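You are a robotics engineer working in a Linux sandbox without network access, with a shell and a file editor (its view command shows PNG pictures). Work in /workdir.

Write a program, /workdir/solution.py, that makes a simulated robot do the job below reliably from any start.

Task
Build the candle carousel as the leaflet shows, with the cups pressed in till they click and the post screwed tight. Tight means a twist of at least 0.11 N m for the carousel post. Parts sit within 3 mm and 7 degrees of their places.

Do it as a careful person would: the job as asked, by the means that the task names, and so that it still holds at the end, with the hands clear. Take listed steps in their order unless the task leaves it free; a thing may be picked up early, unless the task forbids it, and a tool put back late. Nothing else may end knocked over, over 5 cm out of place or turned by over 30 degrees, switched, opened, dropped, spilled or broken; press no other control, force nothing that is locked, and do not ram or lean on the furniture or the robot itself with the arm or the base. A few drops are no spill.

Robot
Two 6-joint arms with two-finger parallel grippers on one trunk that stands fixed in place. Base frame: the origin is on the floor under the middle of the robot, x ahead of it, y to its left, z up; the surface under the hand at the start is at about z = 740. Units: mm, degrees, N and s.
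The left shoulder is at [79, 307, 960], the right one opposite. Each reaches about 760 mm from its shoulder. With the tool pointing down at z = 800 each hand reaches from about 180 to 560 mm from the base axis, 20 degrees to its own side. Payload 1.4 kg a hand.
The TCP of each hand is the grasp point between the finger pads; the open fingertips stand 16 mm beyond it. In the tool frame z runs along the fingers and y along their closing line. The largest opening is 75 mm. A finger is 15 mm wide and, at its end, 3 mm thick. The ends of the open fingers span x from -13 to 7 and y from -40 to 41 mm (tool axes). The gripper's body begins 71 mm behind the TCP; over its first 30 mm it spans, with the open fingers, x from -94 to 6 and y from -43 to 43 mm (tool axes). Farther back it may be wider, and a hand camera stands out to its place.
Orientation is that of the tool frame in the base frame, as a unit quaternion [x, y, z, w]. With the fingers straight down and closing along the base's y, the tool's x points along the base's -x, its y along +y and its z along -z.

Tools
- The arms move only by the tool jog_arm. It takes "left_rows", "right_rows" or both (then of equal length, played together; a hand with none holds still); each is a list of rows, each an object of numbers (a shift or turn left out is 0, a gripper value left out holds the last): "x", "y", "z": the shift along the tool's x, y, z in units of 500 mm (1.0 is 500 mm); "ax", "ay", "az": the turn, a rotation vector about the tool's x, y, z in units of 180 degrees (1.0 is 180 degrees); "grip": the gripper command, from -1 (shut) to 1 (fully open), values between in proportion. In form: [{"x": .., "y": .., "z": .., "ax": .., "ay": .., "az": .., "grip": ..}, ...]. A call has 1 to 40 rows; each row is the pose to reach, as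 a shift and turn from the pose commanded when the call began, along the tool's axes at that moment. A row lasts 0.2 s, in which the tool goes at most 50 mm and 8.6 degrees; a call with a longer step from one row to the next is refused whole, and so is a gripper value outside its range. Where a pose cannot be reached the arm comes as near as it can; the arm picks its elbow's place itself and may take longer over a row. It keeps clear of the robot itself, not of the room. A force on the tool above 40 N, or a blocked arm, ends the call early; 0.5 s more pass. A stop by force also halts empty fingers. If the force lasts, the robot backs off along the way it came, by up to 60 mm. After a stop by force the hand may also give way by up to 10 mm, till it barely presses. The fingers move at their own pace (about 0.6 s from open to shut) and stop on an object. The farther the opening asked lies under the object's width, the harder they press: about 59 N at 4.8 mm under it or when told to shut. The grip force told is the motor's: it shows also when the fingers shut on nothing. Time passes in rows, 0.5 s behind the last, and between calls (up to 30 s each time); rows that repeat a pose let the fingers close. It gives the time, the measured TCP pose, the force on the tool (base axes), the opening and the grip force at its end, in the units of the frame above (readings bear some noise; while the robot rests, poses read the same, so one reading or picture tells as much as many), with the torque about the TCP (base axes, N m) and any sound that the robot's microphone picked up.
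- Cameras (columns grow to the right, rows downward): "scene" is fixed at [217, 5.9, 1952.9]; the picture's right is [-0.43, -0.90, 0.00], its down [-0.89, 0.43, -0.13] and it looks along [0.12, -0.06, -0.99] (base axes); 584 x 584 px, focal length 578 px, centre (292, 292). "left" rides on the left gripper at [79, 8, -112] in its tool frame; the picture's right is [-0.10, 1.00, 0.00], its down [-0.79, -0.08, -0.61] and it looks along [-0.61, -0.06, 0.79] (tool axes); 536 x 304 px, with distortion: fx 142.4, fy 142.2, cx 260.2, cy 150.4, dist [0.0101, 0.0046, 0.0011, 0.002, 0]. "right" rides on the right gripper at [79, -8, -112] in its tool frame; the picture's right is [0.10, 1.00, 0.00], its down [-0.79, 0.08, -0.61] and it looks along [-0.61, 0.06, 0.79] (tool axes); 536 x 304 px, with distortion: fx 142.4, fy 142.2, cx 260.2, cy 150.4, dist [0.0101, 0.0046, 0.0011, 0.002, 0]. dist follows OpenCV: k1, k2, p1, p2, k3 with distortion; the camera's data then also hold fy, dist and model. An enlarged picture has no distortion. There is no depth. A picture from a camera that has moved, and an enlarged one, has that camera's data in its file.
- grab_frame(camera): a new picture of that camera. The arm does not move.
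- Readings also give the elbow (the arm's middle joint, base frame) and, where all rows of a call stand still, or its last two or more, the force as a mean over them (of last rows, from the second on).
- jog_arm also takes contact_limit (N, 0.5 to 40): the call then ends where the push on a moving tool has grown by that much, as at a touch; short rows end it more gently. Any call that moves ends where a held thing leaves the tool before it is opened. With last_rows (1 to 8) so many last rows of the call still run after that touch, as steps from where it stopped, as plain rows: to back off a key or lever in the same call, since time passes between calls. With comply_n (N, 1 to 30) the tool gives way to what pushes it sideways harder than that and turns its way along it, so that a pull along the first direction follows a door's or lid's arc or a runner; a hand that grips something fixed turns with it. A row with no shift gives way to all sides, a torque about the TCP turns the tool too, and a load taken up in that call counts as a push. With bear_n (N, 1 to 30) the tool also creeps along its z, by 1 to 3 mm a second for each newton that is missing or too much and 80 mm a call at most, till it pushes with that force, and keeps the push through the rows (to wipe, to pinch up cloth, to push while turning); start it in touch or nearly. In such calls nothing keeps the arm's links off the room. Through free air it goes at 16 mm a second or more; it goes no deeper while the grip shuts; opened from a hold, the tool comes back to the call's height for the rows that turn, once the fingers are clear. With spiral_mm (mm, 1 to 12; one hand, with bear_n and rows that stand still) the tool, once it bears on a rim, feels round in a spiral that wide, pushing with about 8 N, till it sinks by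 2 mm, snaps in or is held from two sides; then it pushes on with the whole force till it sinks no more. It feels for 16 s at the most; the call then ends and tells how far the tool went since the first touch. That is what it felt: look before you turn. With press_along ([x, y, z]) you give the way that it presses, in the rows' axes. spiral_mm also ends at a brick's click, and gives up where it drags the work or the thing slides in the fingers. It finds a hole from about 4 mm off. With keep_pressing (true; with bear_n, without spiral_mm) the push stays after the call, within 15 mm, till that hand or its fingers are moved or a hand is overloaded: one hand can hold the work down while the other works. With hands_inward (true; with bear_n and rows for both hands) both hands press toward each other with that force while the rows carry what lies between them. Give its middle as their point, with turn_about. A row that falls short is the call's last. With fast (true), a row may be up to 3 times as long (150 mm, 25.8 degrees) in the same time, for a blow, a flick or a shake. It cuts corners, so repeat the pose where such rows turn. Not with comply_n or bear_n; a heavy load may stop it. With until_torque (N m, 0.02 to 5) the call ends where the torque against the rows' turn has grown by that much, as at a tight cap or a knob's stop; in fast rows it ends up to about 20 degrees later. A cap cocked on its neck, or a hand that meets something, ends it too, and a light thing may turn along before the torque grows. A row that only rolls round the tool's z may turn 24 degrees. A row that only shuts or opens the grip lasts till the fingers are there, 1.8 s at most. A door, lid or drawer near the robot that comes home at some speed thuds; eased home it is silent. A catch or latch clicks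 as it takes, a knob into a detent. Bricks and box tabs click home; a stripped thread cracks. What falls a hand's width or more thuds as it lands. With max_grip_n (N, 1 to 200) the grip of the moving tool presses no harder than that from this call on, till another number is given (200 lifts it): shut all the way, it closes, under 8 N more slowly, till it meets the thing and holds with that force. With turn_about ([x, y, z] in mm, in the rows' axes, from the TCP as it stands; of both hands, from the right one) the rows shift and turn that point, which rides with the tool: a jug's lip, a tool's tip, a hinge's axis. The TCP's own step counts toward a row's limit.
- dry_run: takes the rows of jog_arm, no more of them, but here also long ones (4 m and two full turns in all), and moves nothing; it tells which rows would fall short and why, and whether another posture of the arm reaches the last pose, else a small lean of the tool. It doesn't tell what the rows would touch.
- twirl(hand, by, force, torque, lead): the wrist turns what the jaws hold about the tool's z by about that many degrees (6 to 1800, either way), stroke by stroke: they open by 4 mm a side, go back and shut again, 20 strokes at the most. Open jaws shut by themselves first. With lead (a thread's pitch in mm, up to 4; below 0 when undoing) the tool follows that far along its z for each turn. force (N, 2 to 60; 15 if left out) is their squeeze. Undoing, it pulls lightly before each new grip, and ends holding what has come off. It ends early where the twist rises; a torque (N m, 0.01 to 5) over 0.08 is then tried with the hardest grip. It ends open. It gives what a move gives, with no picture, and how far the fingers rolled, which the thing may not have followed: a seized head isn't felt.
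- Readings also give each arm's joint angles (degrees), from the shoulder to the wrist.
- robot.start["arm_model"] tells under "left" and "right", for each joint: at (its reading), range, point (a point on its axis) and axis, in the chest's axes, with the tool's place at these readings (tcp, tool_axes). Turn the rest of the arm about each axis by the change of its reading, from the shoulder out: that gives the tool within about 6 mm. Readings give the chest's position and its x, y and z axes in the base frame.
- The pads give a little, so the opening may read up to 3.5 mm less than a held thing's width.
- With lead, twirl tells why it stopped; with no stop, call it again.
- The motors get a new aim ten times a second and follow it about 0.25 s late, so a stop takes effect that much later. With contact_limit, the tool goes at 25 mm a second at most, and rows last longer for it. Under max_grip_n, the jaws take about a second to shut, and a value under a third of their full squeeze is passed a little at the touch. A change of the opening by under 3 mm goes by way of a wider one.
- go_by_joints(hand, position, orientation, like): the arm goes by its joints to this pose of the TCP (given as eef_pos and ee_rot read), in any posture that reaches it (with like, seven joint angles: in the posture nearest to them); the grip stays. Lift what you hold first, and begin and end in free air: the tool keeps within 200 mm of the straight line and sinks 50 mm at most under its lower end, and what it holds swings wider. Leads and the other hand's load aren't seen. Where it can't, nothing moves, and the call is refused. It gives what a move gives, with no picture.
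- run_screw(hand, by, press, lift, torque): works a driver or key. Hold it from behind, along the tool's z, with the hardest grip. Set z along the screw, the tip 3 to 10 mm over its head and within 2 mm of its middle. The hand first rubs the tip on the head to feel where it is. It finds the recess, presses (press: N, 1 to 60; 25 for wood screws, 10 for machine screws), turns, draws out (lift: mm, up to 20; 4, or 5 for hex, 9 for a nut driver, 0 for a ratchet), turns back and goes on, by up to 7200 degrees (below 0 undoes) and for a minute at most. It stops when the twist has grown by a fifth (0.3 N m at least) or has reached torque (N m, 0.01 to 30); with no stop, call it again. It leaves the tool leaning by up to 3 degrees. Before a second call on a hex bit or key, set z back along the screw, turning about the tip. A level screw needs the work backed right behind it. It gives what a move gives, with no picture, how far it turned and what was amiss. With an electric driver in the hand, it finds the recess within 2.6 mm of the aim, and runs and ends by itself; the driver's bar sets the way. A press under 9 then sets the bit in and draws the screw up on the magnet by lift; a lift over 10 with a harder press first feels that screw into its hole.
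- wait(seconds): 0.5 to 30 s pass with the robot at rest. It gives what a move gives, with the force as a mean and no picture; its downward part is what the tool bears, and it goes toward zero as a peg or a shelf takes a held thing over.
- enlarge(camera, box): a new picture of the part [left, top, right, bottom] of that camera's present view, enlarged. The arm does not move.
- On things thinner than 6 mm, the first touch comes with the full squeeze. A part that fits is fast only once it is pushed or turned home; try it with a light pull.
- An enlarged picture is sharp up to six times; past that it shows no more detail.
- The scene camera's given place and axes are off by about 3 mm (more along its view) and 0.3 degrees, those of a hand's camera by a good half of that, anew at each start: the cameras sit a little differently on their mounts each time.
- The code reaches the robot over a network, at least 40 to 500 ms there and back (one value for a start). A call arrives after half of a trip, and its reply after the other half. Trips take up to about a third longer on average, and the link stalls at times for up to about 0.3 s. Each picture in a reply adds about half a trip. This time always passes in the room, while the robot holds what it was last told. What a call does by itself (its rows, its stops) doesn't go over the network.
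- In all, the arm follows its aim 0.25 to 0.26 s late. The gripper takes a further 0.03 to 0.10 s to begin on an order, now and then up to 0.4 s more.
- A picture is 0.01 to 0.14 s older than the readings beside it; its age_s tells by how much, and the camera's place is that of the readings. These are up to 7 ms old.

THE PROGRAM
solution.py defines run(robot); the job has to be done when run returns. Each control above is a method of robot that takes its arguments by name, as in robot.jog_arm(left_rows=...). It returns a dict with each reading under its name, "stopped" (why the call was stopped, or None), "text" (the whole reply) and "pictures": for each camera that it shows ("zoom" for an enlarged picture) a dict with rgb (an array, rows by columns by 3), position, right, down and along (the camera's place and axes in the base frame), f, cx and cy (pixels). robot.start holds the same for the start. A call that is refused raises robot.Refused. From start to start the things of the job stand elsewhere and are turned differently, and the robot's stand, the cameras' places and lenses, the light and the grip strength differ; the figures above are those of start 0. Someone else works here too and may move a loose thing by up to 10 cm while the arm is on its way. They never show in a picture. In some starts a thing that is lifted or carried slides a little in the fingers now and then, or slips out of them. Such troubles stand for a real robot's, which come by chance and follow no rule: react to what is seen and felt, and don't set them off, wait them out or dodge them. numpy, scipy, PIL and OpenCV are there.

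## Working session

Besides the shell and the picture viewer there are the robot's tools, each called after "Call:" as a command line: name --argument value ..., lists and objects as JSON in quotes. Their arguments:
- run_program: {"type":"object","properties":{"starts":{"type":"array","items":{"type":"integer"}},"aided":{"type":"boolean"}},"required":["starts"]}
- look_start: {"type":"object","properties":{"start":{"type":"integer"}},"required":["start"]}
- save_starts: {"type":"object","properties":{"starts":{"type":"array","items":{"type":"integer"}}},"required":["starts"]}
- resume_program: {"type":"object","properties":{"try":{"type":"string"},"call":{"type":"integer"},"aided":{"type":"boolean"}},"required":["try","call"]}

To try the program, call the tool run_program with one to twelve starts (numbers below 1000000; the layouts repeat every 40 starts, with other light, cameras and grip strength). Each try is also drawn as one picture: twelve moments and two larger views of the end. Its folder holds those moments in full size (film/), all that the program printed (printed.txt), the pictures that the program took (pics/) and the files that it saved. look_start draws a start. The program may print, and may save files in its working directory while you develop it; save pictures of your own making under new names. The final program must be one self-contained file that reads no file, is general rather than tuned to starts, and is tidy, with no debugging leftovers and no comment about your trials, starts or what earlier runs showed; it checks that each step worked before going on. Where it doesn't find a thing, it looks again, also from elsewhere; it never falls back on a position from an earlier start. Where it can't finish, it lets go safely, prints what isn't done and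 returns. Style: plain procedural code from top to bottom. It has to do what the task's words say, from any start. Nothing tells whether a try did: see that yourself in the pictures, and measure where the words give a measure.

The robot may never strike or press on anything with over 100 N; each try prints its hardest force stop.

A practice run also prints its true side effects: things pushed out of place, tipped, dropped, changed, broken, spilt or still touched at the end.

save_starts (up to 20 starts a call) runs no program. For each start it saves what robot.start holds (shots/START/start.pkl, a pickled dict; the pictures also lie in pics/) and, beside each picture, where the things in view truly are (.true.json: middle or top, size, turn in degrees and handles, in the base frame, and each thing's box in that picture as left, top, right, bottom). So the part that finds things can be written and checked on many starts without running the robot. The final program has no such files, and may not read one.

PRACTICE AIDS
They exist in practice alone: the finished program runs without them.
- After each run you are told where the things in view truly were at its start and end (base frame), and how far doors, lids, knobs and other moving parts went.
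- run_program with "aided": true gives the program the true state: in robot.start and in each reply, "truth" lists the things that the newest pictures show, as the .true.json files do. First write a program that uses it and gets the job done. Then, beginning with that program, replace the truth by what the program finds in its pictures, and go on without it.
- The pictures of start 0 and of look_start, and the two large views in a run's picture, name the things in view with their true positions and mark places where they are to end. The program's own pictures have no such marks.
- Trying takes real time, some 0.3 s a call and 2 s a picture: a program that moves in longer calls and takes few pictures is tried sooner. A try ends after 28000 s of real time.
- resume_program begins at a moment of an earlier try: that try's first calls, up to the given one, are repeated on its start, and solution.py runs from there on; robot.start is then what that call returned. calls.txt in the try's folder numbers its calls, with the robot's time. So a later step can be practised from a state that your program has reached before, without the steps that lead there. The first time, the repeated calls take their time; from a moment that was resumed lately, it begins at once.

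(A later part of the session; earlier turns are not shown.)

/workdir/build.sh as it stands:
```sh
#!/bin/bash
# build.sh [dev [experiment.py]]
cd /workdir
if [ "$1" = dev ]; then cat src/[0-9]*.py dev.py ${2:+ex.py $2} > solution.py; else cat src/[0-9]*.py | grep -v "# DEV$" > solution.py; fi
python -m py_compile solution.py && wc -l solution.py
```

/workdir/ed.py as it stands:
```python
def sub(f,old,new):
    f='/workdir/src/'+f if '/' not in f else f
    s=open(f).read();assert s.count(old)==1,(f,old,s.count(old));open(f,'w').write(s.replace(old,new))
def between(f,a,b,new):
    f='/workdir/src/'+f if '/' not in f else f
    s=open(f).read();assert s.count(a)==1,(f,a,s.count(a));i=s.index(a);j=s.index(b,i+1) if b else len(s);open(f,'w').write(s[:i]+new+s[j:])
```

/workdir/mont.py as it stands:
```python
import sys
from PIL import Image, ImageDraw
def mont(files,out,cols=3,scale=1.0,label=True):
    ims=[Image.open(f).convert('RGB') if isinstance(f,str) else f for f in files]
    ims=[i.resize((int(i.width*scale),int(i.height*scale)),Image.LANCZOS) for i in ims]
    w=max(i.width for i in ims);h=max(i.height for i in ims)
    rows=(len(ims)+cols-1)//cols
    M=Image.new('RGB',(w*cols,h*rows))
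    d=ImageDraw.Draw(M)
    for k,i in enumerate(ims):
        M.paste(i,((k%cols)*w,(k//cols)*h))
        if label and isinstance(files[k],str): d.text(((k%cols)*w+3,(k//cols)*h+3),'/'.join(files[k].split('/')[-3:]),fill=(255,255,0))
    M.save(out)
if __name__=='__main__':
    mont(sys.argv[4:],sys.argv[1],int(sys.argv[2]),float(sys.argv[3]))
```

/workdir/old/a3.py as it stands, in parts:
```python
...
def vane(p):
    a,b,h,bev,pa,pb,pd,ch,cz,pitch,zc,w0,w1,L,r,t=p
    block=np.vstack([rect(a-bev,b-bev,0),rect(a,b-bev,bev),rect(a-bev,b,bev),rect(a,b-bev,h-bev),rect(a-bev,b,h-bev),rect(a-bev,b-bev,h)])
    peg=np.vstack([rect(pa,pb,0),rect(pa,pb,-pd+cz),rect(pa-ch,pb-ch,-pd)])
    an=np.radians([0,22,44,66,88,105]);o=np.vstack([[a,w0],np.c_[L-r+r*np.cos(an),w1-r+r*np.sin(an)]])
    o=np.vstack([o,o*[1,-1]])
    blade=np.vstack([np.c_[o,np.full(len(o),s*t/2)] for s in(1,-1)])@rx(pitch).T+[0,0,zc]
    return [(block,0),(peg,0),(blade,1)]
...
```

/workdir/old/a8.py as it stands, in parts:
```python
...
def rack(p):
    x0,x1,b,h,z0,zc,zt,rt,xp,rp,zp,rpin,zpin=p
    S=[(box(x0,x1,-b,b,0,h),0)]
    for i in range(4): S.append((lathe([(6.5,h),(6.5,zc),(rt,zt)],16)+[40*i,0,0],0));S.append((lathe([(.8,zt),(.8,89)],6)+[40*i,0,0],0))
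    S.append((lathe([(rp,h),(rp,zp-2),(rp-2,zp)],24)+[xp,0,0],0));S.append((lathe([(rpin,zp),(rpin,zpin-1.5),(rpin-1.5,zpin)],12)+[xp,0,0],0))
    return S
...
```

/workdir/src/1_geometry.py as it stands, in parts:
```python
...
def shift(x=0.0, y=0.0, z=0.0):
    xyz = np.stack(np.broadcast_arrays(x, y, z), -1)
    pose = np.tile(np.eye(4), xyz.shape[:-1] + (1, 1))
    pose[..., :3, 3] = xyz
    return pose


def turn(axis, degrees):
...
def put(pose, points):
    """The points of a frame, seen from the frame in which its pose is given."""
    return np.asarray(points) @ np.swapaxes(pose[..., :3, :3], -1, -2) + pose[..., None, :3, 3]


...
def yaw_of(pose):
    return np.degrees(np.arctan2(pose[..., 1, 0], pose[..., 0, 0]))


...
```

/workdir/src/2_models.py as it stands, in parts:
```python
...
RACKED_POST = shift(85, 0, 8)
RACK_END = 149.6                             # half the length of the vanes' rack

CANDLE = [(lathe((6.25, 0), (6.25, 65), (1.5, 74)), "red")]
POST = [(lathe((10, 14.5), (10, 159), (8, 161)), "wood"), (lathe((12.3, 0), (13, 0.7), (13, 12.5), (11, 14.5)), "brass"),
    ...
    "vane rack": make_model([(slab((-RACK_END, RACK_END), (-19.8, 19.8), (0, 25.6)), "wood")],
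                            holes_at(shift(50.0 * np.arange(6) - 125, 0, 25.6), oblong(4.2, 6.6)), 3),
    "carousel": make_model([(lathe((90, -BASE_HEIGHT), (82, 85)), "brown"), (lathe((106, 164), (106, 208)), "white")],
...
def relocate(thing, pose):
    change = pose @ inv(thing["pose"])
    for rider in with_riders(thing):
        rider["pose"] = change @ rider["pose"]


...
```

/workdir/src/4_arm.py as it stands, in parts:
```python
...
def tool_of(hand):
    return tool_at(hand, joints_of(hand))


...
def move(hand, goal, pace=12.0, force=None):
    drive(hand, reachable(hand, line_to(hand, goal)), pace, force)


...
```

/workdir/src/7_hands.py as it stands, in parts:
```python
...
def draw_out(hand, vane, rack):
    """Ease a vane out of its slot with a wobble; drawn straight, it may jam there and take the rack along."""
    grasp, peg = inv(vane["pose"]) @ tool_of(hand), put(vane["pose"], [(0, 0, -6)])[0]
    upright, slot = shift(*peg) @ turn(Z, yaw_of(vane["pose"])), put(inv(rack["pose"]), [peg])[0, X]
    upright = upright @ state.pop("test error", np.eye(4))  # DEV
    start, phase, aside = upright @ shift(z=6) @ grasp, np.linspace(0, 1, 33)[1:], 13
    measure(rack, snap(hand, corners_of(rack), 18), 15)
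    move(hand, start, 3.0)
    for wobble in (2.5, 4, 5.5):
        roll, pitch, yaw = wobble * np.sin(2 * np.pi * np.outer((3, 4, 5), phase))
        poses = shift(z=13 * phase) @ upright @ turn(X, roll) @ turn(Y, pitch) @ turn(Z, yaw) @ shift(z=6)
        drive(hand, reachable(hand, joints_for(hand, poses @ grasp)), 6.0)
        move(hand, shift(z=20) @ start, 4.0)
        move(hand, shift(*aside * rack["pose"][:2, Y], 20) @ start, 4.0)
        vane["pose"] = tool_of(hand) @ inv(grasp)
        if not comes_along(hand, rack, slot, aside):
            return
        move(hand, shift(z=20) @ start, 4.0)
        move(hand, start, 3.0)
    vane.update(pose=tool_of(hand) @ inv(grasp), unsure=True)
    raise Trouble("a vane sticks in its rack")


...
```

Call:
run_program --starts '[0,6,46,16]'

```text
start 0: the program ran to its end; ended at 360 s after 177 calls; force stops 0; side effects: none; picture: runs/039_start0/film.png
truly, at the start (base frame, mm): carousel base middle [369.0, -172.0, 756.0], turned 15.0 degrees; small red candle middle [451.0, 220.0, 788.0], turned -109.0 degrees; small red candle middle [438.0, 182.0, 788.0], turned -109.0 degrees; small red candle middle [425.0, 145.0, 788.0], turned -109.0 degrees; small red candle middle [413.0, 107.0, 788.0], turned -109.0 degrees; rotor hub middle [326.0, -535.0, 762.0], turned -116.0 degrees; rotor vane middle [504.0, -337.0, 770.0], turned 0.0 degrees; rotor vane middle [423.0, -615.0, 750.0], turned 62.0 degrees; rotor vane middle [554.0, -455.0, 750.0], turned -167.0 degrees; rotor vane middle [611.0, -288.0, 750.0], turned 26.0 degrees; rotor vane middle [366.0, -365.0, 750.0], turned 78.0 degrees; rotor vane middle [573.0, -609.0, 750.0], turned -29.0 degrees; candle cup middle [284.0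, 120.0, 754.0], turned -8.0 degrees; candle cup middle [606.0, -103.0, 754.0], turned -114.0 degrees; candle cup middle [645.0, 92.0, 754.0], turned 111.0 degrees; candle cup middle [589.0, -170.0, 754.0], turned 166.0 degrees
truly, at the end (base frame, mm): carousel base middle [369.0, -172.0, 756.0], turned 15.0 degrees; small red candle middle [451.0, 220.0, 788.0], turned -109.0 degrees; small red candle middle [438.0, 182.0, 788.0], turned -109.0 degrees; small red candle middle [425.0, 145.0, 788.0], turned -109.0 degrees; small red candle middle [413.0, 107.0, 788.0], turned -109.0 degrees; rotor hub middle [326.0, -535.0, 762.0], turned -116.0 degrees; rotor vane middle [517.0, -286.0, 751.0], turned -22.0 degrees; rotor vane middle [423.0, -615.0, 750.0], turned 62.0 degrees; rotor vane middle [554.0, -455.0, 750.0], turned -167.0 degrees; rotor vane middle [611.0, -288.0, 750.0], turned 26.0 degrees; rotor vane middle [366.0, -365.0, 750.0], turned 78.0 degrees; rotor vane middle [573.0, -609.0, 750.0], turned -29.0 degrees; candle cup middle [284.0, 120.0, 754.0], turned -8.0 degrees; candle cup middle [606.0, -103.0, 754.0], turned -114.0 degrees; candle cup middle [645.0, 92.0, 754.0], turned 111.0 degrees; candle cup middle [589.0, -170.0, 754.0], turned 166.0 degrees

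start 6: the program ran to its end; ended at 288 s after 134 calls; force stops 0; side effects: none; picture: runs/039_start6/film.png
truly, at the start (base frame, mm): carousel base middle [405.0, -140.0, 756.0], turned -51.0 degrees; small red candle middle [554.0, 213.0, 788.0], turned -91.0 degrees; small red candle middle [553.0, 173.0, 788.0], turned -91.0 degrees; small red candle middle [552.0, 133.0, 788.0], turned -91.0 degrees; small red candle middle [551.0, 93.0, 788.0], turned -91.0 degrees; rotor hub middle [336.0, -355.0, 762.0], turned -89.0 degrees; rotor vane middle [453.0, -325.0, 770.0], turned 0.0 degrees; rotor vane middle [522.0, -398.0, 750.0], turned 40.0 degrees; rotor vane middle [525.0, -487.0, 750.0], turned 144.0 degrees; rotor vane middle [343.0, -580.0, 750.0], turned 122.0 degrees; rotor vane middle [274.0, -462.0, 750.0], turned -9.0 degrees; rotor vane middle [500.0, -629.0, 750.0], turned -3.0 degrees; candle cup middle [253.0, 279.0, 754.0], turned 117.0 degrees; candle cup middle [443.0, 266.0, 754.0], turned -100.0 degrees; candle cup middle [382.0, 289.0, 754.0], turned -165.0 degrees; candle cup middle [240.0, 42.0, 754.0], turned -89.0 degrees
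truly, at the end (base frame, mm): carousel base middle [405.0, -140.0, 756.0], turned -51.0 degrees; small red candle middle [554.0, 213.0, 788.0], turned -91.0 degrees; small red candle middle [553.0, 173.0, 788.0], turned -91.0 degrees; small red candle middle [552.0, 133.0, 788.0], turned -91.0 degrees; small red candle middle [551.0, 93.0, 788.0], turned -91.0 degrees; rotor hub middle [336.0, -355.0, 762.0], turned -89.0 degrees; rotor vane middle [445.0, -317.0, 763.0], turned -31.0 degrees; rotor vane middle [522.0, -398.0, 750.0], turned 40.0 degrees; rotor vane middle [525.0, -487.0, 750.0], turned 144.0 degrees; rotor vane middle [343.0, -580.0, 750.0], turned 122.0 degrees; rotor vane middle [274.0, -462.0, 750.0], turned -9.0 degrees; rotor vane middle [500.0, -629.0, 750.0], turned -3.0 degrees; candle cup middle [253.0, 279.0, 754.0], turned 117.0 degrees; candle cup middle [443.0, 266.0, 754.0], turned -100.0 degrees; candle cup middle [382.0, 289.0, 754.0], turned -165.0 degrees; candle cup middle [240.0, 42.0, 754.0], turned -89.0 degrees

start 46: the program ran to its end; ended at 244 s after 115 calls; force stops 0; side effects: none; picture: runs/039_start46/film.png
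truly, at the start (base frame, mm): carousel base middle [405.0, -140.0, 756.0], turned -51.0 degrees; small red candle middle [554.0, 213.0, 788.0], turned -91.0 degrees; small red candle middle [553.0, 173.0, 788.0], turned -91.0 degrees; small red candle middle [552.0, 133.0, 788.0], turned -91.0 degrees; small red candle middle [551.0, 93.0, 788.0], turned -91.0 degrees; rotor hub middle [336.0, -355.0, 762.0], turned -89.0 degrees; rotor vane middle [452.0, -325.0, 770.0], turned 0.0 degrees; rotor vane middle [522.0, -398.0, 750.0], turned 40.0 degrees; rotor vane middle [525.0, -488.0, 750.0], turned 144.0 degrees; rotor vane middle [343.0, -580.0, 750.0], turned 122.0 degrees; rotor vane middle [274.0, -463.0, 750.0], turned -9.0 degrees; rotor vane middle [500.0, -629.0, 750.0], turned -3.0 degrees; candle cup middle [253.0, 279.0, 754.0], turned 117.0 degrees; candle cup middle [443.0, 265.0, 754.0], turned -100.0 degrees; candle cup middle [382.0, 289.0, 754.0], turned -165.0 degrees; candle cup middle [240.0, 42.0, 754.0], turned -89.0 degrees
truly, at the end (base frame, mm): carousel base middle [405.0, -140.0, 756.0], turned -51.0 degrees; small red candle middle [554.0, 213.0, 788.0], turned -91.0 degrees; small red candle middle [553.0, 173.0, 788.0], turned -91.0 degrees; small red candle middle [552.0, 133.0, 788.0], turned -91.0 degrees; small red candle middle [551.0, 93.0, 788.0], turned -91.0 degrees; rotor hub middle [336.0, -355.0, 762.0], turned -89.0 degrees; rotor vane middle [452.0, -323.0, 760.0], turned -18.0 degrees; rotor vane middle [522.0, -398.0, 750.0], turned 40.0 degrees; rotor vane middle [525.0, -488.0, 750.0], turned 144.0 degrees; rotor vane middle [343.0, -580.0, 750.0], turned 122.0 degrees; rotor vane middle [274.0, -463.0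, 750.0], turned -9.0 degrees; rotor vane middle [500.0, -629.0, 750.0], turned -3.0 degrees; candle cup middle [253.0, 279.0, 754.0], turned 117.0 degrees; candle cup middle [443.0, 265.0, 754.0], turned -100.0 degrees; candle cup middle [382.0, 289.0, 754.0], turned -165.0 degrees; candle cup middle [240.0, 42.0, 754.0], turned -89.0 degrees

start 16: the program ran to its end; ended at 673 s after 347 calls; force stops 0; side effects: none; picture: runs/039_start16/film.png
truly, at the start (base frame, mm): carousel base middle [358.0, 5.0, 756.0], turned 91.0 degrees; small red candle middle [427.0, 338.0, 788.0], turned -88.0 degrees; small red candle middle [429.0, 298.0, 788.0], turned -88.0 degrees; small red candle middle [430.0, 258.0, 788.0], turned -88.0 degrees; small red candle middle [431.0, 218.0, 788.0], turned -88.0 degrees; rotor hub middle [230.0, -296.0, 762.0], turned -93.0 degrees; rotor vane middle [253.0, -398.0, 750.0], turned -17.0 degrees; rotor vane middle [353.0, -555.0, 750.0], turned -153.0 degrees; rotor vane middle [408.0, -399.0, 750.0], turned -121.0 degrees; rotor vane middle [489.0, -394.0, 750.0], turned 48.0 degrees; rotor vane middle [509.0, -319.0, 750.0], turned -29.0 degrees; rotor vane middle [379.0, -466.0, 770.0], turned -4.0 degrees; candle cup middle [274.0, 242.0, 754.0], turned 135.0 degrees; candle cup middle [490.0, 78.0, 754.0], turned 32.0 degrees; candle cup middle [188.0, 193.0, 754.0], turned -176.0 degrees; candle cup middle [251.0, -155.0, 754.0], turned 53.0 degrees
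truly, at the end (base frame, mm): carousel base middle [358.0, 5.0, 756.0], turned 91.0 degrees; small red candle middle [427.0, 338.0, 788.0], turned -88.0 degrees; small red candle middle [429.0, 298.0, 788.0], turned -88.0 degrees; small red candle middle [430.0, 258.0, 788.0], turned -88.0 degrees; small red candle middle [431.0, 218.0, 788.0], turned -88.0 degrees; rotor hub middle [230.0, -296.0, 762.0], turned -93.0 degrees; rotor vane middle [253.0, -398.0, 750.0], turned -17.0 degrees; rotor vane middle [353.0, -555.0, 750.0], turned -153.0 degrees; rotor vane middle [408.0, -399.0, 750.0], turned -121.0 degrees; rotor vane middle [489.0, -394.0, 750.0], turned 48.0 degrees; rotor vane middle [509.0, -319.0, 750.0], turned -29.0 degrees; rotor vane middle [371.0, -463.0, 761.0], turned -14.0 degrees; candle cup middle [274.0, 242.0, 754.0], turned 135.0 degrees; candle cup middle [490.0, 78.0, 754.0], turned 32.0 degrees; candle cup middle [188.0, 193.0, 754.0], turned -176.0 degrees; candle cup middle [251.0, -155.0, 754.0], turned 53.0 degrees
```

```bash
cd /workdir; for s in 0 16 46 6; do echo == $s; grep -h "rack q\|TRY\|TROUBLE\|not in rack\|STOP" runs/039_start$s/dev.txt | cut -c1-110; done; python mont.py /tmp/m.png 5 0.6 runs/039_start*/ov/*_0_rack.png
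```

```text
== 0
[67] see vanerack q 0.81 at [ 464.6 -469.5  736. ] [89.2  0.2  0.2] d [-2.2 -3.8 -4.8] rot 1.4
[76] TRY error (0, -7, 0) vane [-0.8  3.2 -0.1] rack [ 464.57 -469.52  735.97] 89.2
[77] see vanerack q 0.82 at [ 466.5 -468.   740. ] [89.3  0.  -0.1] d [1.9 1.5 4. ] rot 0.3
[82] rack q 0.79 [-2.1 14.  17. ]
[88] rack q 0.82 [-2.  -2.1 -1.9]
[93] see vanerack q 0.81 at [ 467.2 -467.4  740.5] [89.3  0.1 -0.1] d [0.7 0.6 0.5] rot 0.1
[104] see vanerack q 0.73 at [ 466.7 -470.3  739.8] [89.5  0.  -0.1] d [-0.5 -2.8 -0.7] rot 0.2
[116] TRY error (0, 0, 0) vane [-0.8  2.6 -0.2] rack [ 466.7  -470.26  739.84] 89.5
[117] see vanerack q 0.68 at [ 470.6 -468.4  737.4] [88.6  0.   0. ] d [ 3.9  1.9 -2.5] rot 0.9
[122] rack q 0.66 [0.1 0.6 0.6]
[126] see vanerack q 0.70 at [ 471.5 -467.6  736.9] [89.9  0.1 -0. ] d [ 0.9  0.7 -0.5] rot 1.3
[137] see vanerack q 0.65 at [ 468.3 -472.2  739.8] [89.8 -0.1 -0.1] d [-3.2 -4.5  3. ] rot 0.2
[146] TRY error (0, -5, 0) vane [-0.5  3.5 -1.1] rack [ 468.29 -472.18  739.84] 89.8
[147] see vanerack q 0.82 at [ 469.5 -468.2  741.9] [89.3 -0.   0. ] d [1.2 4.  2.1] rot 0.5
[152] rack q 0.91 [-0.2 13.4 14.8]
[158] rack q 0.74 [-1.5 -3.2 -0.5]
[163] see vanerack q 0.84 at [ 471.2 -469.9  742.7] [88.5  0.  -0. ] d [ 1.8 -1.7  0.8] rot 0.8
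[176] see vanerack q 0.80 at [ 472.7 -469.   743. ] [88.5  0.   0.1] d [1.5 0.9 0.3] rot 0.1
[176] not in rack
== 16
[67] see vanerack q 0.85 at [ 360.9 -342.9  741. ] [86.9  0.6 -0.3] d [-0.6 -1.2  1.5] rot 1.3
[76] TRY error (0, -7, 0) vane [-3.2  3.6 -0.5] rack [ 360.87 -342.87  741.02] 86.9
[77] see vanerack q 0.37 at [ 366.5 -342.2  740.5] [86.2 -0.   0. ] d [ 5.6  0.7 -0.5] rot 1.0
[82] rack q 0.52 [2.  6.7 7.3]
[88] rack q 0.82 [ 1.9 -3.4 -0.7]
[92] see vanerack q 0.41 at [ 367.  -344.   740.6] [86. -0.  0.] d [ 6.1 -1.1 -0.4] rot 1.1
[103] see vanerack q 0.83 at [ 362.6 -342.8  742. ] [85.9  0.1  0. ] d [1.7 0.  1. ] rot 1.2
[113] TRY error (0, 0, 0) vane [-4.3  3.  -0. ] rack [ 362.56 -342.85  741.99] 85.9
[114] see vanerack q 0.80 at [ 362.8 -346.7  740.5] [85.9  0.   0. ] d [ 0.2 -3.9 -1.4] rot 0.0
[119] rack q 0.84 [ 1.4 -0.7 -3.5]
[124] see vanerack q 0.79 at [ 362.7 -346.2  740.7] [86.  0. -0.] d [-0.   0.5  0.2] rot 0.1
[135] see vanerack q 0.83 at [ 362.  -342.2  742.1] [86.   0.1  0. ] d [-0.7  4.   1.4] rot 0.0
[144] TRY error (0, -5, 0) vane [-3.7  3.6 -0.8] rack [ 361.99 -342.22  742.09] 86.0
[145] see vanerack q 0.46 at [ 367.3 -344.1  741.2] [85.1 -0.  -0. ] d [ 5.4 -1.8 -0.9] rot 0.9
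[150] rack q 0.62 [0.6 6.3 9. ]
[153] see vanerack q 0.41 at [ 365.2 -344.4  741.2] [86.2 -0.   0. ] d [ 3.2 -2.1 -0.9] rot 0.2
[164] see vanerack q 0.83 at [ 362.4 -342.9  742.4] [85.8  0.   0. ] d [ 0.4 -0.7  0.3] rot 0.2
[174] TRY error (0, -8, 0) vane [-4.2  2.8 -0.6] rack [ 362.35 -342.94  742.44] 85.8
[175] see vanerack q 0.80 at [ 363.2 -347.3  740.3] [85.8 -0.  -0. ] d [ 0.8 -4.4 -2.1] rot 0.1
[180] rack q 0.95 [ 1.3 11.  15.1]
[186] rack q 0.87 [-1.2  0.8 -4.8]
[191] see vanerack q 0.78 at [ 363.6 -347.6  740.7] [84.6  0.   0. ] d [ 0.4 -0.3  0.4] rot 1.2
[202] see vanerack q 0.82 at [ 362.5 -342.9  742. ] [84.9  0.1  0. ] d [-1.   4.8  1.3] rot 0.2
[211] TRY error (0, 0, 0) vane [-4.   3.6 -2.3] rack [ 362.53 -342.88  741.97] 84.9
[212] see vanerack q 0.45 at [ 366.5 -344.9  741. ] [84.7 -0.1  0. ] d [ 4. -2. -1.] rot 0.3
[217] rack q 0.87 [ 8.4 -3.5 -0.6]
[222] see vanerack q 0.65 at [ 366.3 -342.9  740.7] [85.1 -0.1  0. ] d [ 3.8 -0.  -1.3] rot 0.2
[233] see vanerack q 0.85 at [ 362.6 -342.1  742.1] [84.9  0.1  0. ] d [-3.7  0.8  1.4] rot 0.2
[242] TRY error (0, -7, 0) vane [-5.   2.8 -0.1] rack [ 362.63 -342.11  742.09] 84.9
[243] see vanerack q 0.79 at [ 363.4 -346.   740.5] [84.8  0.   0. ] d [ 0.8 -3.9 -1.6] rot 0.1
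[248] rack q 0.92 [-0.2  9.  11. ]
[254] rack q 0.86 [ 0.6  0.1 -1.8]
[257] see vanerack q 0.78 at [ 363.8 -344.   740.6] [84.8  0.1 -0. ] d [0.4 2.  0.1] rot 0.1
[268] see vanerack q 0.72 at [ 362.9 -340.8  737.9] [84.8 -0.1  0. ] d [-0.9  3.2 -2.6] rot 0.1
[277] TRY error (0, -6, 0) vane [-5.1  3.6 -0.5] rack [ 362.89 -340.79  737.94] 84.8
[278] see vanerack q 0.46 at [ 368.8 -342.1  738. ] [83.7  0.  -0. ] d [ 5.9 -1.3  0.1] rot 1.0
[283] rack q 0.53 [-0.2  8.6 17. ]
[289] rack q 0.54 [0.3 7.3 9.3]
[296] rack q 0.83 [-2.4 -3.8  3.6]
[300] see vanerack q 0.55 at [ 367.1 -342.7  739.4] [84.8  0.1  0. ] d [ 4.2 -1.9  1.5] rot 0.1
[345] see vanerack q 0.72 at [ 365.2 -348.8  735.3] [83.9 -0.2  0.1] d [-1.9 -6.1 -4.1] rot 1.0
[346] not in rack
== 46
[67] see vanerack q 0.80 at [ 417.5 -452.   743.2] [89.7 -0.2  0. ] d [ 0.5 -0.4  0.8] rot 1.2
[78] TRY error (0, -7, 0) vane [-0.6  2.9 -0. ] rack [ 417.49 -451.97  743.2 ] 89.7
[79] see vanerack q 0.68 at [ 417.7 -459.4  742.9] [89.8  0.   0. ] d [ 0.2 -7.4 -0.3] rot 0.2
[84] rack q 0.57 [ 1.9 13.8  8.7]
[90] rack q 0.53 [ 4.6 -3.7 -4.3]
[94] see vanerack q 0.63 at [ 418.1 -458.9  742.2] [88.8  0.1 -0. ] d [ 0.3  0.5 -0.7] rot 0.9
[113] see vanerack q 0.79 at [ 418.3 -451.3  742.9] [88.9 -0.2  0. ] d [0.2 7.5 0.8] rot 0.3
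[114] not in rack
== 6
[67] see vanerack q 0.75 at [ 417.4 -451.4  742.1] [89.7 -0.1  0. ] d [-0.7  1.2 -0.8] rot 1.1
[75] TRY error (0, -7, 0) vane [-0.6  3.2 -0.1] rack [ 417.38 -451.44  742.12] 89.7
[76] see vanerack q 0.67 at [ 416.  -455.8  741.5] [89.8 -0.  -0. ] d [-1.4 -4.4 -0.7] rot 0.1
[81] rack q 0.57 [ 1.7 11.9 10.9]
[87] rack q 0.57 [ 2.3 -0.5 -2.1]
[91] see vanerack q 0.62 at [ 415.3 -452.2  741.5] [89.8 -0.  -0. ] d [-0.7  3.6  0. ] rot 0.0
[100] see vanerack q 0.79 at [ 415.3 -450.   742.4] [90.  -0.2  0. ] d [0.  2.2 0.9] rot 0.3
[111] TRY error (0, 0, 0) vane [ 1.1  4.8 -0.8] rack [ 415.31 -450.05  742.4 ] 90.0
[112] see vanerack q 0.85 at [ 418.8 -452.   741. ] [89.4  0.   0.1] d [ 3.5 -2.  -1.4] rot 0.7
[117] rack q 0.81 [0.5 2.6 0.1]
[122] see vanerack q 0.84 at [ 418.7 -450.6  741.6] [90.2 -0.   0. ] d [-0.1  1.5  0.6] rot 0.8
[133] see vanerack q 0.77 at [ 413.9 -451.2  741.7] [90.  -0.3  0. ] d [-4.8 -0.7  0.2] rot 0.3
[133] not in rack
```

View /tmp/m.png

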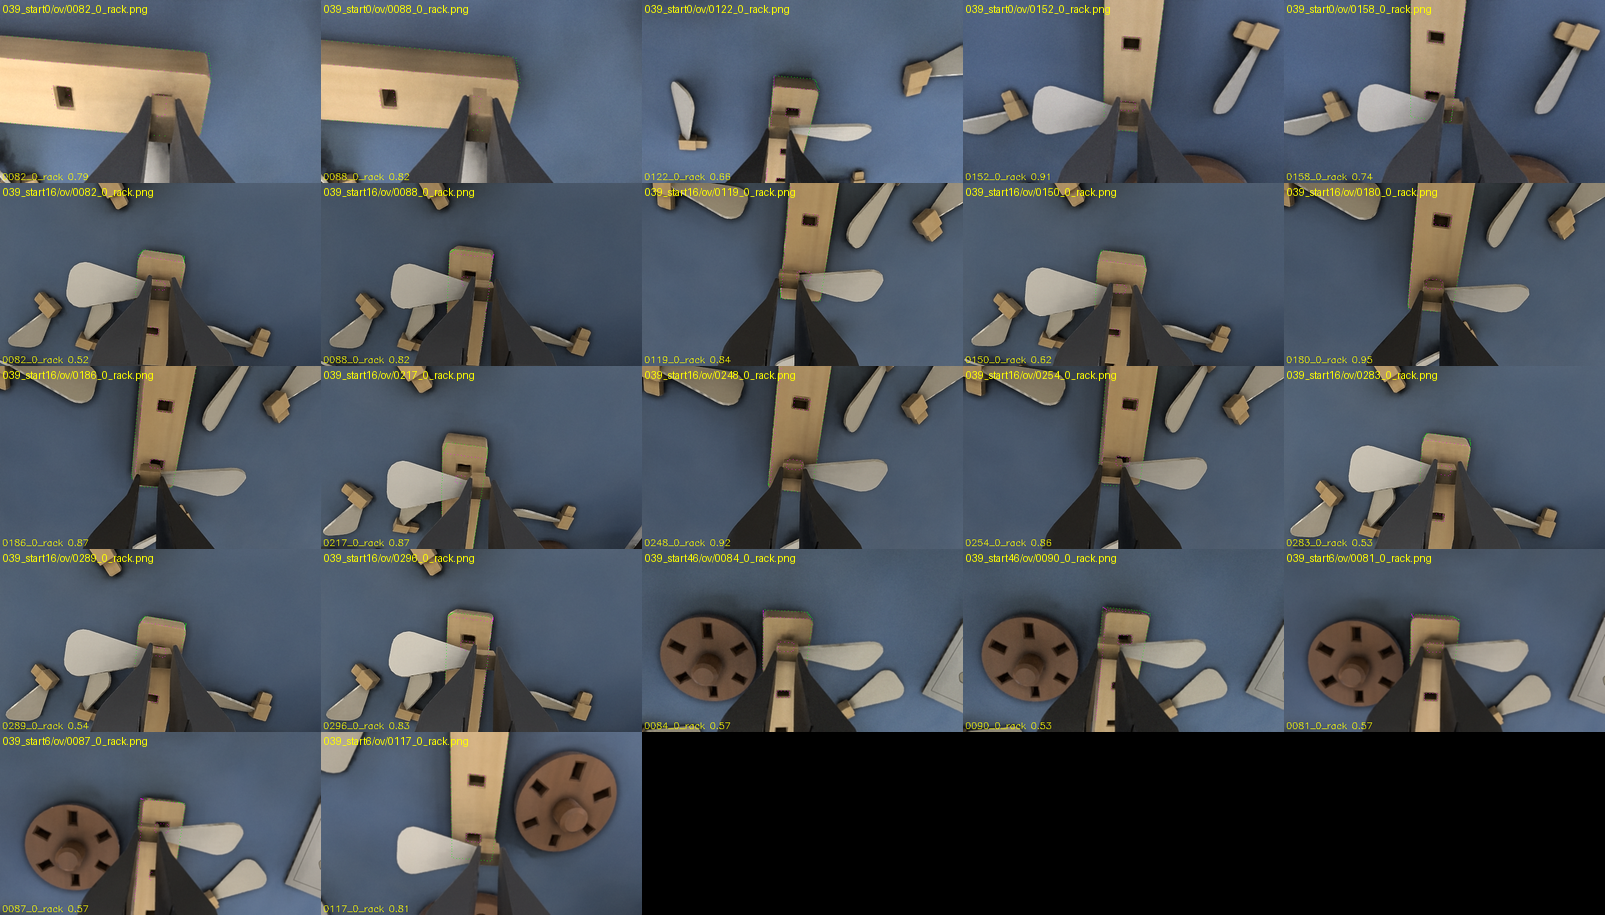

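```bash
cd /workdir && cat > /tmp/p.py <<'EOF'
exec(open('/workdir/ed.py').read())
between('7_hands.py','''    grasp, peg = inv(vane["pose"])''','''    move(hand, start, 3.0)
    for wobble''','''    grasp, peg = inv(vane["pose"]) @ tool_of(hand), put(vane["pose"], [(0, 0, -6)])[0]
    slot = RACK_SLOTS[np.argmin(abs(RACK_SLOTS - put(inv(rack["pose"]), [peg])[0, X]))]
    relocate(rack, shift(*peg) @ turn(Z, yaw_of(rack["pose"])) @ shift(-slot, 0, -19.6))
    upright = shift(*peg) @ turn(Z, yaw_of(vane["pose"])) @ turn(Y, 1.5)
    start, phase, aside = upright @ shift(z=6) @ grasp, np.linspace(0, 1, 33)[1:], 13
''')
sub('2_models.py','''RACK_END = 149.6                             # half the length of the vanes' rack
''','''RACK_END = 149.6                             # half the length of the vanes' rack
RACK_SLOTS = 50.0 * np.arange(6) - 125
''')
sub('2_models.py','shift(50.0 * np.arange(6) - 125, 0, 25.6)','shift(RACK_SLOTS, 0, 25.6)')
EOF
python /tmp/p.py; sed -n '/^def draw_out/,/^def bring_over/p' src/7_hands.py
```

```text
def draw_out(hand, vane, rack):
    """Ease a vane out of its slot with a wobble; drawn straight, it may jam there and take the rack along."""
    grasp, peg = inv(vane["pose"]) @ tool_of(hand), put(vane["pose"], [(0, 0, -6)])[0]
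    slot = RACK_SLOTS[np.argmin(abs(RACK_SLOTS - put(inv(rack["pose"]), [peg])[0, X]))]
    relocate(rack, shift(*peg) @ turn(Z, yaw_of(rack["pose"])) @ shift(-slot, 0, -19.6))
    upright = shift(*peg) @ turn(Z, yaw_of(vane["pose"])) @ turn(Y, 1.5)
    start, phase, aside = upright @ shift(z=6) @ grasp, np.linspace(0, 1, 33)[1:], 13
    move(hand, start, 3.0)
    for wobble in (2.5, 4, 5.5):
        roll, pitch, yaw = wobble * np.sin(2 * np.pi * np.outer((3, 4, 5), phase))
        poses = shift(z=13 * phase) @ upright @ turn(X, roll) @ turn(Y, pitch) @ turn(Z, yaw) @ shift(z=6)
        drive(hand, reachable(hand, joints_for(hand, poses @ grasp)), 6.0)
        move(hand, shift(z=20) @ start, 4.0)
        move(hand, shift(*aside * rack["pose"][:2, Y], 20) @ start, 4.0)
        vane["pose"] = tool_of(hand) @ inv(grasp)
        if not comes_along(hand, rack, slot, aside):
            return
        move(hand, shift(z=20) @ start, 4.0)
        move(hand, start, 3.0)
    vane.update(pose=tool_of(hand) @ inv(grasp), unsure=True)
    raise Trouble("a vane sticks in its rack")


def pick(hand, part, grasp, width, hover):
    approach(hand, part, grasp, width, hover)
    clasp(hand, part)
    for rack in all_of("vane rack") if part["kind"] == "vane" and tilt_of(part["pose"]) < 12 else ():
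        if np.all(abs(put(inv(rack["pose"]), [part["pose"][:3, 3]])[0] - [0, 0, 26]) < [RACK_END, 20, 8]):
            draw_out(hand, part, rack)
    part.update(on=None, seat=None)
    state[hand].update({"load": part, "in hand": inv(grasp), "misses": 0})
    state["hub turns"] = 0
    rise(hand)
    sight_load(hand)


def bring_over(hand, goal):
```

```bash
cd /workdir && cp -r src old/src_040 && ./build.sh dev e3.py && (timeout 560 python sim.py 4,6,5,16 0.1 > /tmp/sim.out 2>&1; cat /tmp/sim.out; grep -h "rack q" /tmp/sim/{4,5,6,16}.txt); cat sm.sh lg.sh
```

```text
2324 solution.py
6 ok c882 p23 t3 101s drop-cup T:right_arm_was_stopped:_held_thing_
4 FAIL c687 p19 t0 156s drop-post T:left_arm_was_stopped:_held_thing_l*4 drop-cup*2 drop-candle drop-hub T:right_arm_was_stopped:_held_thing_ T:no_way_was_found_to_take_hub_to_it*8 nudge-hub || Not built in: 1 x hub, 6 x vane (no way was found to take the hub to its place).
5 ok c793 p22 t5 114s drop-vane T:right_arm_was_stopped:_held_thing_
16 ok c828 p22 t4 106s 
[576] rack q 0.90 [-0.4  0.9 -0.1]
[728] rack q 0.90 [ 0.  -0.6 -1.1]
#!/bin/bash
# sm.sh run-glob : short summary of runs
for d in "$@"; do echo "== $d"; grep -E "TROUBLE|STOP|^\[[0-9]+\] (plan|carry|END|PRINT|Traceback|table cost)|Error" $d/dev.txt | grep -v "torque grew" | sed -E 's/best pick.*turn/turn/' | cut -c1-${W:-130}; done
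#!/bin/bash
# lg.sh run from to : log excerpt
awk -F'[][]' -v a=$2 -v b=$3 '$2>=a && $2<=b' runs/$1/dev.txt | grep -v "CHECKPOINT" | sed -E 's/array//g; s/ t[0-9]+$//; s/ +/ /g; s/\(\[ ?/[/g; s/\]\)/]/g' | cut -c1-${W:-150}
```

```bash
cd /workdir && tail -60 /tmp/sim/4.txt | cut -c1-170; sed -n 1,200p sim.py | cut -c1-220 | head -120
```

```text
[257] plan cup right 1 pick 4 onward 18 finish 18 best pick 3 best finish 4 turn 0.0 tilts 6 40
[267] seat costs [inf inf 20.]
[284] pushed cup 14.0 gap 3.9 height nan clicks 0 [0.8, -1.0, 0.0]
[286] pushed cup 19.599999999999998 gap 3.9 height nan clicks 0 [0.8, -1.0, 0.0]
[288] pushed cup 25.2 gap 3.9 height nan clicks 0 [0.8, -1.0, 0.0]
[296] pushed cup 14.0 gap 0.5 height nan clicks 1 [0.8, -1.0, 0.0]
[302] plan cup left 5 pick 0 onward 5 finish 5 best pick 0 best finish 4 turn 0.0 tilts 1 0
[312] seat costs [11. inf]
[313] SIM dropped cup 65.01112342260467
[313] TROUBLE the left arm was stopped: the held thing left the tool 
[325] plan cup left 5 pick 3 onward 5 finish 5 best pick 3 best finish 4 turn 0.0 tilts 1 0
[335] seat costs [ 6. inf]
[347] pushed cup 14.0 gap 0.1 height nan clicks 1 [0.2, 0.2, -0.1]
[352] plan cup left 2 pick 19 onward 14 finish 14 best pick 19 best finish 5 turn 0.0 tilts 30 30
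[362] seat costs [16.]
[362] route 120 5
[374] pushed cup 14.0 gap -0.5 height nan clicks 1 [0.2, 0.2, -0.1]
[379] plan candle left 7 pick 8 onward 15 finish 15 best pick 8 best finish 0 turn 0.0 tilts 20 20
[389] seat costs [17. 29. 18. 14.]
[399] height by readings 1.3
[399] pushed candle 4.0 gap 0.5 height 1.3 clicks 0 [0.2, 0.2, -0.1]
[404] sits candle q 0.90 [ 0.38  0.13 -0.59] tilt 0.4
[406] plan candle left 4 pick 9 onward 2 finish 2 best pick 6 best finish 0 turn 0.0 tilts 10 10
[416] seat costs [20. 22.  2.]
[426] height by readings 0.3
[426] pushed candle 4.0 gap -0.5 height 0.3 clicks 0 [0.2, 0.2, -0.1]
[431] sits candle q 0.90 [-0.36 -1.05  0.1 ] tilt 0.5
[433] plan candle left 5 pick 5 onward 0 finish 0 best pick 5 best finish 0 turn 0.0 tilts 0 0
[443] seat costs [ 0. 53.]
[444] SIM dropped candle 122.52428011588756
[444] TROUBLE the left arm was stopped: the held thing left the tool 
[477] plan candle left 17 pick 51 onward 73 finish inf best pick 51 best finish 0 turn 0 tilts 2 90
[488] seat costs [inf inf]
[488] table cost 48.0 [417.  280.  746.5] 180.0 90.0
[497] plan candle left 19 pick 20 onward 29 finish 29 best pick 3 best finish 0 turn 0.0 tilts 29 60
[507] seat costs [inf 30.]
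[521] height by readings 1.1
[521] pushed candle 4.0 gap 0.3 height 1.1 clicks 0 [0.2, 0.2, -0.1]
[526] sits candle q 0.90 [0.55 0.46 0.32] tilt 0.4
[528] plan candle left 5 pick 3 onward 0 finish 0 best pick 1 best finish 0 turn 0.0 tilts 0 0
[538] seat costs [0.]
[548] height by readings 1.3
[548] pushed candle 4.0 gap 0.5 height 1.3 clicks 0 [0.2, 0.2, -0.1]
[553] sits candle q 0.90 [0.39 0.27 0.74] tilt 0.4
[557] plan hub right 6 pick 1 onward 5 finish 5 best pick 0 best finish 5 turn 0.0 tilts 10 10
[567] seat costs [5.]
[571] SIM dropped hub 238.71173320268736
[571] TROUBLE the right arm was stopped: the held thing left the tool 
[584] TROUBLE no way was found to take the hub to its place 
[589] carry right [301.23   0.59] [ 340. -100.] 169.99999999999997
[610] nudge hub [154.52  67.49 761.45] left cost 134 pick then 200 0 240.0 52 -30
[620] TROUBLE no way was found to take the hub to its place 
[623] TROUBLE no way was found to take the hub to its place 
[630] carry right [339.57 -98.96] [ 340. -140.] 180.0
[651] plan vane right 45 pick 2 onward 0 finish 0 best pick 2 best finish 0 turn 0.0 tilts 6 77
[673] TROUBLE no way was found to take the hub to its place 
[676] TROUBLE no way was found to take the hub to its place 
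[679] TROUBLE no way was found to take the hub to its place 
[682] TROUBLE no way was found to take the hub to its place 
[685] TROUBLE no way was found to take the hub to its place 
"""kinematic stand-in for the robot with fake perception: finds planner dead ends.  python sim.py first last [drop p] [move p]"""
import os;os.environ['OMP_NUM_THREADS']=os.environ['OPENBLAS_NUM_THREADS']='1'
exec(open('/workdir/off.py').read())
import traceback
W=[];S={};START=pickle.load(open('/workdir/shots/9/start.pkl','rb'))
def log(*a): print(f"[{S['calls']}]",*a,file=S['log'],flush=True)
def checkpoint(name):
    if 0: pickle.dump(({k:v for k,v in state.items() if k!='robot'},things,START),open(f"/tmp/sim/cp{S['seed']}_{S['calls']}.pkl",'wb'))
def print(*a,**k):
    import builtins
    if 'file' in k: builtins.print(*a,**k)
    else: S['said']=a[0]
def overlay(*a): pass
def noise(mm,deg): return from_step(np.r_[R.normal(0,mm,3),R.normal(0,deg,3)])
def riders(t): return [t]+[r for o in W if o['on'] is t for r in riders(o)]
def move_true(t,pose):
    c=pose@inv(t['pose'])
    for r in riders(t): r['pose']=c@r['pose']
def gap_true(kind,pose,rest):
    b=part_balls(kind,np.eye(4));return model_gaps(centres_of(pose,b),b[:,3],placed(rest),40)[0]
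def layout():
    W.clear();U=R.uniform;b=np.array([U(355,600),U(-175,70)]);left=b[1]+U(585,655);front=min(U(100,270),b[0]-220)
    def add(kind,make,gap=12):
        for _ in range(500):
            p=make();c=put(p,MODELS[kind]['corners'])
            if c[:,0].min()>max(front+20,150) and c[:,1].max()<left-30 and c[:,1].min()>left-1230 and gap_true(kind,p,W)>gap and (kind not in PARTS or min(norm(c.mean(0)[:2]-[60,300*s]) for s in(1,-1))<675): break
        W.append(dict(kind=kind,pose=p,on=None,fast=False));return W[-1]
    at=lambda x,y,yaw,rest:shift(x,y)@turn(Z,yaw)@rest
    add('base',lambda:at(*b,U(0,360),resting(20)));add('leaflet',lambda:at(max(b[0]+U(160,320),610),b[1]+U(-90,90),U(-5,5),resting(0)))
    c=add('candle rack',lambda:at(np.clip(b[0]+U(-100,120),330,580),b[1]+U(170,350),U(-115,-65),resting(0)),20)
    v=add('vane rack',lambda:at(np.clip(b[0]+U(-80,100),330,560),b[1]-U(240,400),U(85,97),resting(0)),20)
    add('hub',lambda:at(b[0]-U(30,200),b[1]-U(40,360),U(0,360),resting(17)),20)
    for _ in range(4): add('cup',lambda:at(c['pose'][0,3]+U(-230,190),c['pose'][1,3]+U(-420,200),0,resting(12)),20)
    for k in range(6):
        r=R.random() if k==0 else 1
        if r<.35: W.append(dict(kind='vane',pose=v['pose']@shift(50.*R.integers(6)-125,0,25.6)@turn(Z,R.choice([90,-90]))@DROOP,on=None,fast=False));continue
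        rest=RESTING['vane'][2 if r<.45 else 0][0]
        add('vane',lambda:at(v['pose'][0,3]+U(-220,130),v['pose'][1,3]+U(-220,330),U(0,360),rest)@shift(-32))
    for kind,seat in [('post',RACKED_POST)]+[('candle',s) for s in RACKED_CANDLES]: W.append(dict(kind=kind,pose=c['pose']@seat,on=c,fast=False))
    S['table']=np.array([[front,left-1260],[front+700,left]])
class Robot:
    start=START
    class Refused(Exception): pass
def call(control,**k): S['calls']+=1;return state['reading']
def seats_true(t):
    if t['kind'] not in PARTS: return []
    p=PARTS[t['kind']];return [(s,s['pose']@seat) for s in W if s['kind']==p['support'] and (s['on'] or s['kind']=='base') for seat in p['seats']]
def seat_under(t):
    for s,g in seats_true(t):
        e=inv(g)@t['pose']
        if norm(e[:2,3])<14 and -30<e[2,3]<PARTS[t['kind']]['depth'] and tilt_of(e)<9 and (t['kind']!='vane' or abs(yaw_of(e))<9): return s,g,e[2,3]
def fall(t,wild=False):
    kind=t['kind'];ways=[r for r,_ in RESTING[kind]][:3 if kind=='vane' else 9];up=t['pose'][2,:3]
    if kind in('post','candle') and tilt_of(t['pose'])>8 or wild and kind in('post','candle'): rest=ways[0]
    elif wild: rest=ways[R.choice(len(ways))] if R.random()<.5 else ways[0]
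    elif kind=='vane' and -142<np.degrees(np.arctan2(up[1],up[2]))<20 or kind=='hub' and tilt_of(t['pose'])<80: rest=ways[0]
    elif kind!='vane': rest=min(ways,key=lambda r:abs(tilt_of(r)-tilt_of(t['pose'])))
    else: rest=max(ways,key=lambda r:r[2,:3]@up)
    axis=2 if kind in('post','candle') and abs(rest[2,2])<.5 else 0
    head=lambda p:np.degrees(np.arctan2(p[1,axis],p[0,axis]))
    for k in range(300):
        p=turn(Z,head(t['pose'])-head(rest)+R.normal(0,90 if wild else 1.5))@rest;m=middle_of(t)+R.normal(0,40 if wild else 1+k/10,3)
        p=shift(*(m-put(p,[MODELS[kind]['middle']])[0])[:2])@p
        if gap_true(kind,p,[o for o in W if not any(o is r for r in riders(t))])>-1: break
    move_true(t,p)
def let_go(hand,wild=False):
    t=S['held'].pop(hand)[0];u=None if wild else seat_under(t)
    if S.get('turning'): u=(*seats_true(t)[0],0);S['turning']=False
    if t['kind']=='base' : move_true(t,shift(*t['pose'][:2,3],760)@turn(Z,yaw_of(t['pose'])));return
    if u and u[2]<3.5:
        s,g,_=u;p=g@(DROOP if t['kind']=='vane' else turn(Z,yaw_of(inv(g)@t['pose'])));t['on']=s
        if t['kind']=='post': p=p@shift(z=-4.5*min(S['screwed']/1080,1));t['fast']=S['screwed']>=1080
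        move_true(t,p)
    else:
        low=corners_of(t)[:,2].min()-TABLE
        if low>14: S['events'].append(f"drop-{t['kind']}");log('SIM dropped',t['kind'],low)
        t['on']=None;fall(t,low>25)
def set_width(hand,w): state['reading']=dict(state['reading']);state['reading'][hand+'_grip_width']=w
def set_fingers(hand,opening,squeeze=200):
    S['calls']+=1
    if opening>0:
        if hand in S['held']: let_go(hand)
        set_width(hand,min(opening,75));return opening
    tool=tool_of(hand);pad=put(tool,slab((-4,0,4),(-4,0,4),(4,8,12,15)))
    c=[t for t in W if t['kind'] in GRASPS and model_gaps(pad.T[None],np.zeros(len(pad)),placed([t]))[0]<0]
    if not c: set_width(hand,0.);return 0.
    t=min(c,key=lambda t:t['kind']=='base');S['picks']+=1;S['turning']=t['kind']=='post' and t['on'] is not None and t['on']['kind']=='base' and state['part']['kind']=='post' and state['part']['on'] is all_of('base')[0] 
    if t['kind']=='post' and t['fast'] and not S['turning']: t=t['on']
    in_hand=inv(tool)@t['pose'];seated=t['on'] is not None and t['kind'] in('hub','post') and t['on']['kind']!='candle rack'
    if not seated and t['kind']!='base':
        k=3 if R.random()<.12 else 1;in_hand=shift(z=10)@shift(R.normal(0,.9*k),0,R.normal(0,.8*k))@from_step(np.r_[0,0,0,R.normal(0,[.6,1.2*k,.8])])@shift(z=-10)@in_hand
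    S['picks']-=seated;t['on']=None;S['held'][hand]=t,in_hand;S['jam']=None;set_width(hand,state[hand]['width']-1.2)
def follow(hand,path,pace=35.,force=None,**options):
    arm=state[hand];S['calls']+=1;path=subdivide(hand,[aim_of(hand),*path],8,3);assert np.isfinite(path).all();stopped=None
    held=S['held'].get(hand);end=path[-1];tool=tool_at(hand,end)@noise(.4,.1)
    if held and S.get('turning'):
        turned=-sum(wrap(np.diff(yaw_of(tool_at(hand,path)@held[1]))));S['screwed']+=turned
        if S['screwed']>1080 and options: stopped='the torque grew'
    elif held:
        t=held[0];move_true(t,tool@held[1]);u=seat_under(t)
        if u:
            if S['jam'] is None: S['jam']=R.random()<.15 and state[hand]['load'] is not None
            floor=PARTS[t['kind']]['depth']*(.99 if norm((inv(u[1])@t['pose'])[:2,3])>3.2 else .6 if S['jam'] else 0)
            tool=shift(z=max(0,floor-u[2]))@tool
            if t['kind']=='cup' and (force or 0)>5 and not floor: state['clicks']+=1;t['fast']=True
        else: S['jam']=None;tool=shift(z=max(0,TABLE-corners_of(t)[:,2].min()))@tool
    b=finger_balls(opening_of(hand));tool=shift(z=max(0,TABLE-(put(tool,b[:,:3])[:,2]-b[:,3]).min()))@tool
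    q=joints_for(hand,tool);q=q if np.isfinite(q).all() else end
    rest=[o for o in W if o is not S.get('ghost') and not(held and any(o is r for r in riders(held[0])))]
    if pace>15 and S['move'] and R.random()<S['move']:
        t=R.choice([o for o in rest if o['kind'] in GRASPS and not o['on'] and abs(corners_of(o)[:,2].min()-TABLE)<3 and not any(o is h[0] for h in S['held'].values())] or [None])
        for _ in range(20 if t else 0):
            p=shift(*R.uniform(-70,70,2))@t['pose']
            if gap_true(t['kind'],p,[o for o in W if not any(o is r for r in riders(t))])>15 and 200<p[0,3]<620 and abs(p[1,3])<S['table'][1,1]-80: move_true(t,p);S['events'].append('moved-'+t['kind']);log('SIM moved',t[
    balls=np.vstack([finger_balls(opening_of(hand)+3*bool(held)),BODY_BALLS]+([part_balls(held[0]['kind'],held[1])] if held and pace>15 else []))
    c,r=arm_balls(hand,np.vstack([path[1:-1] if force is None else np.zeros((0,6)),q]),balls)
    g=model_gaps(c,r,placed(rest),1).min()
    if g<-2.2:
        k=min(rest,key=lambda o:model_gaps(c,r,placed([o]),1).min())['kind'];S['events'].append(f'hit-{k}{g:.0f}');log('SIM hit',k,g,'pace',pace)
    set_joints(hand,q);arm.update(aim=end,force=None if stopped else force)
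```

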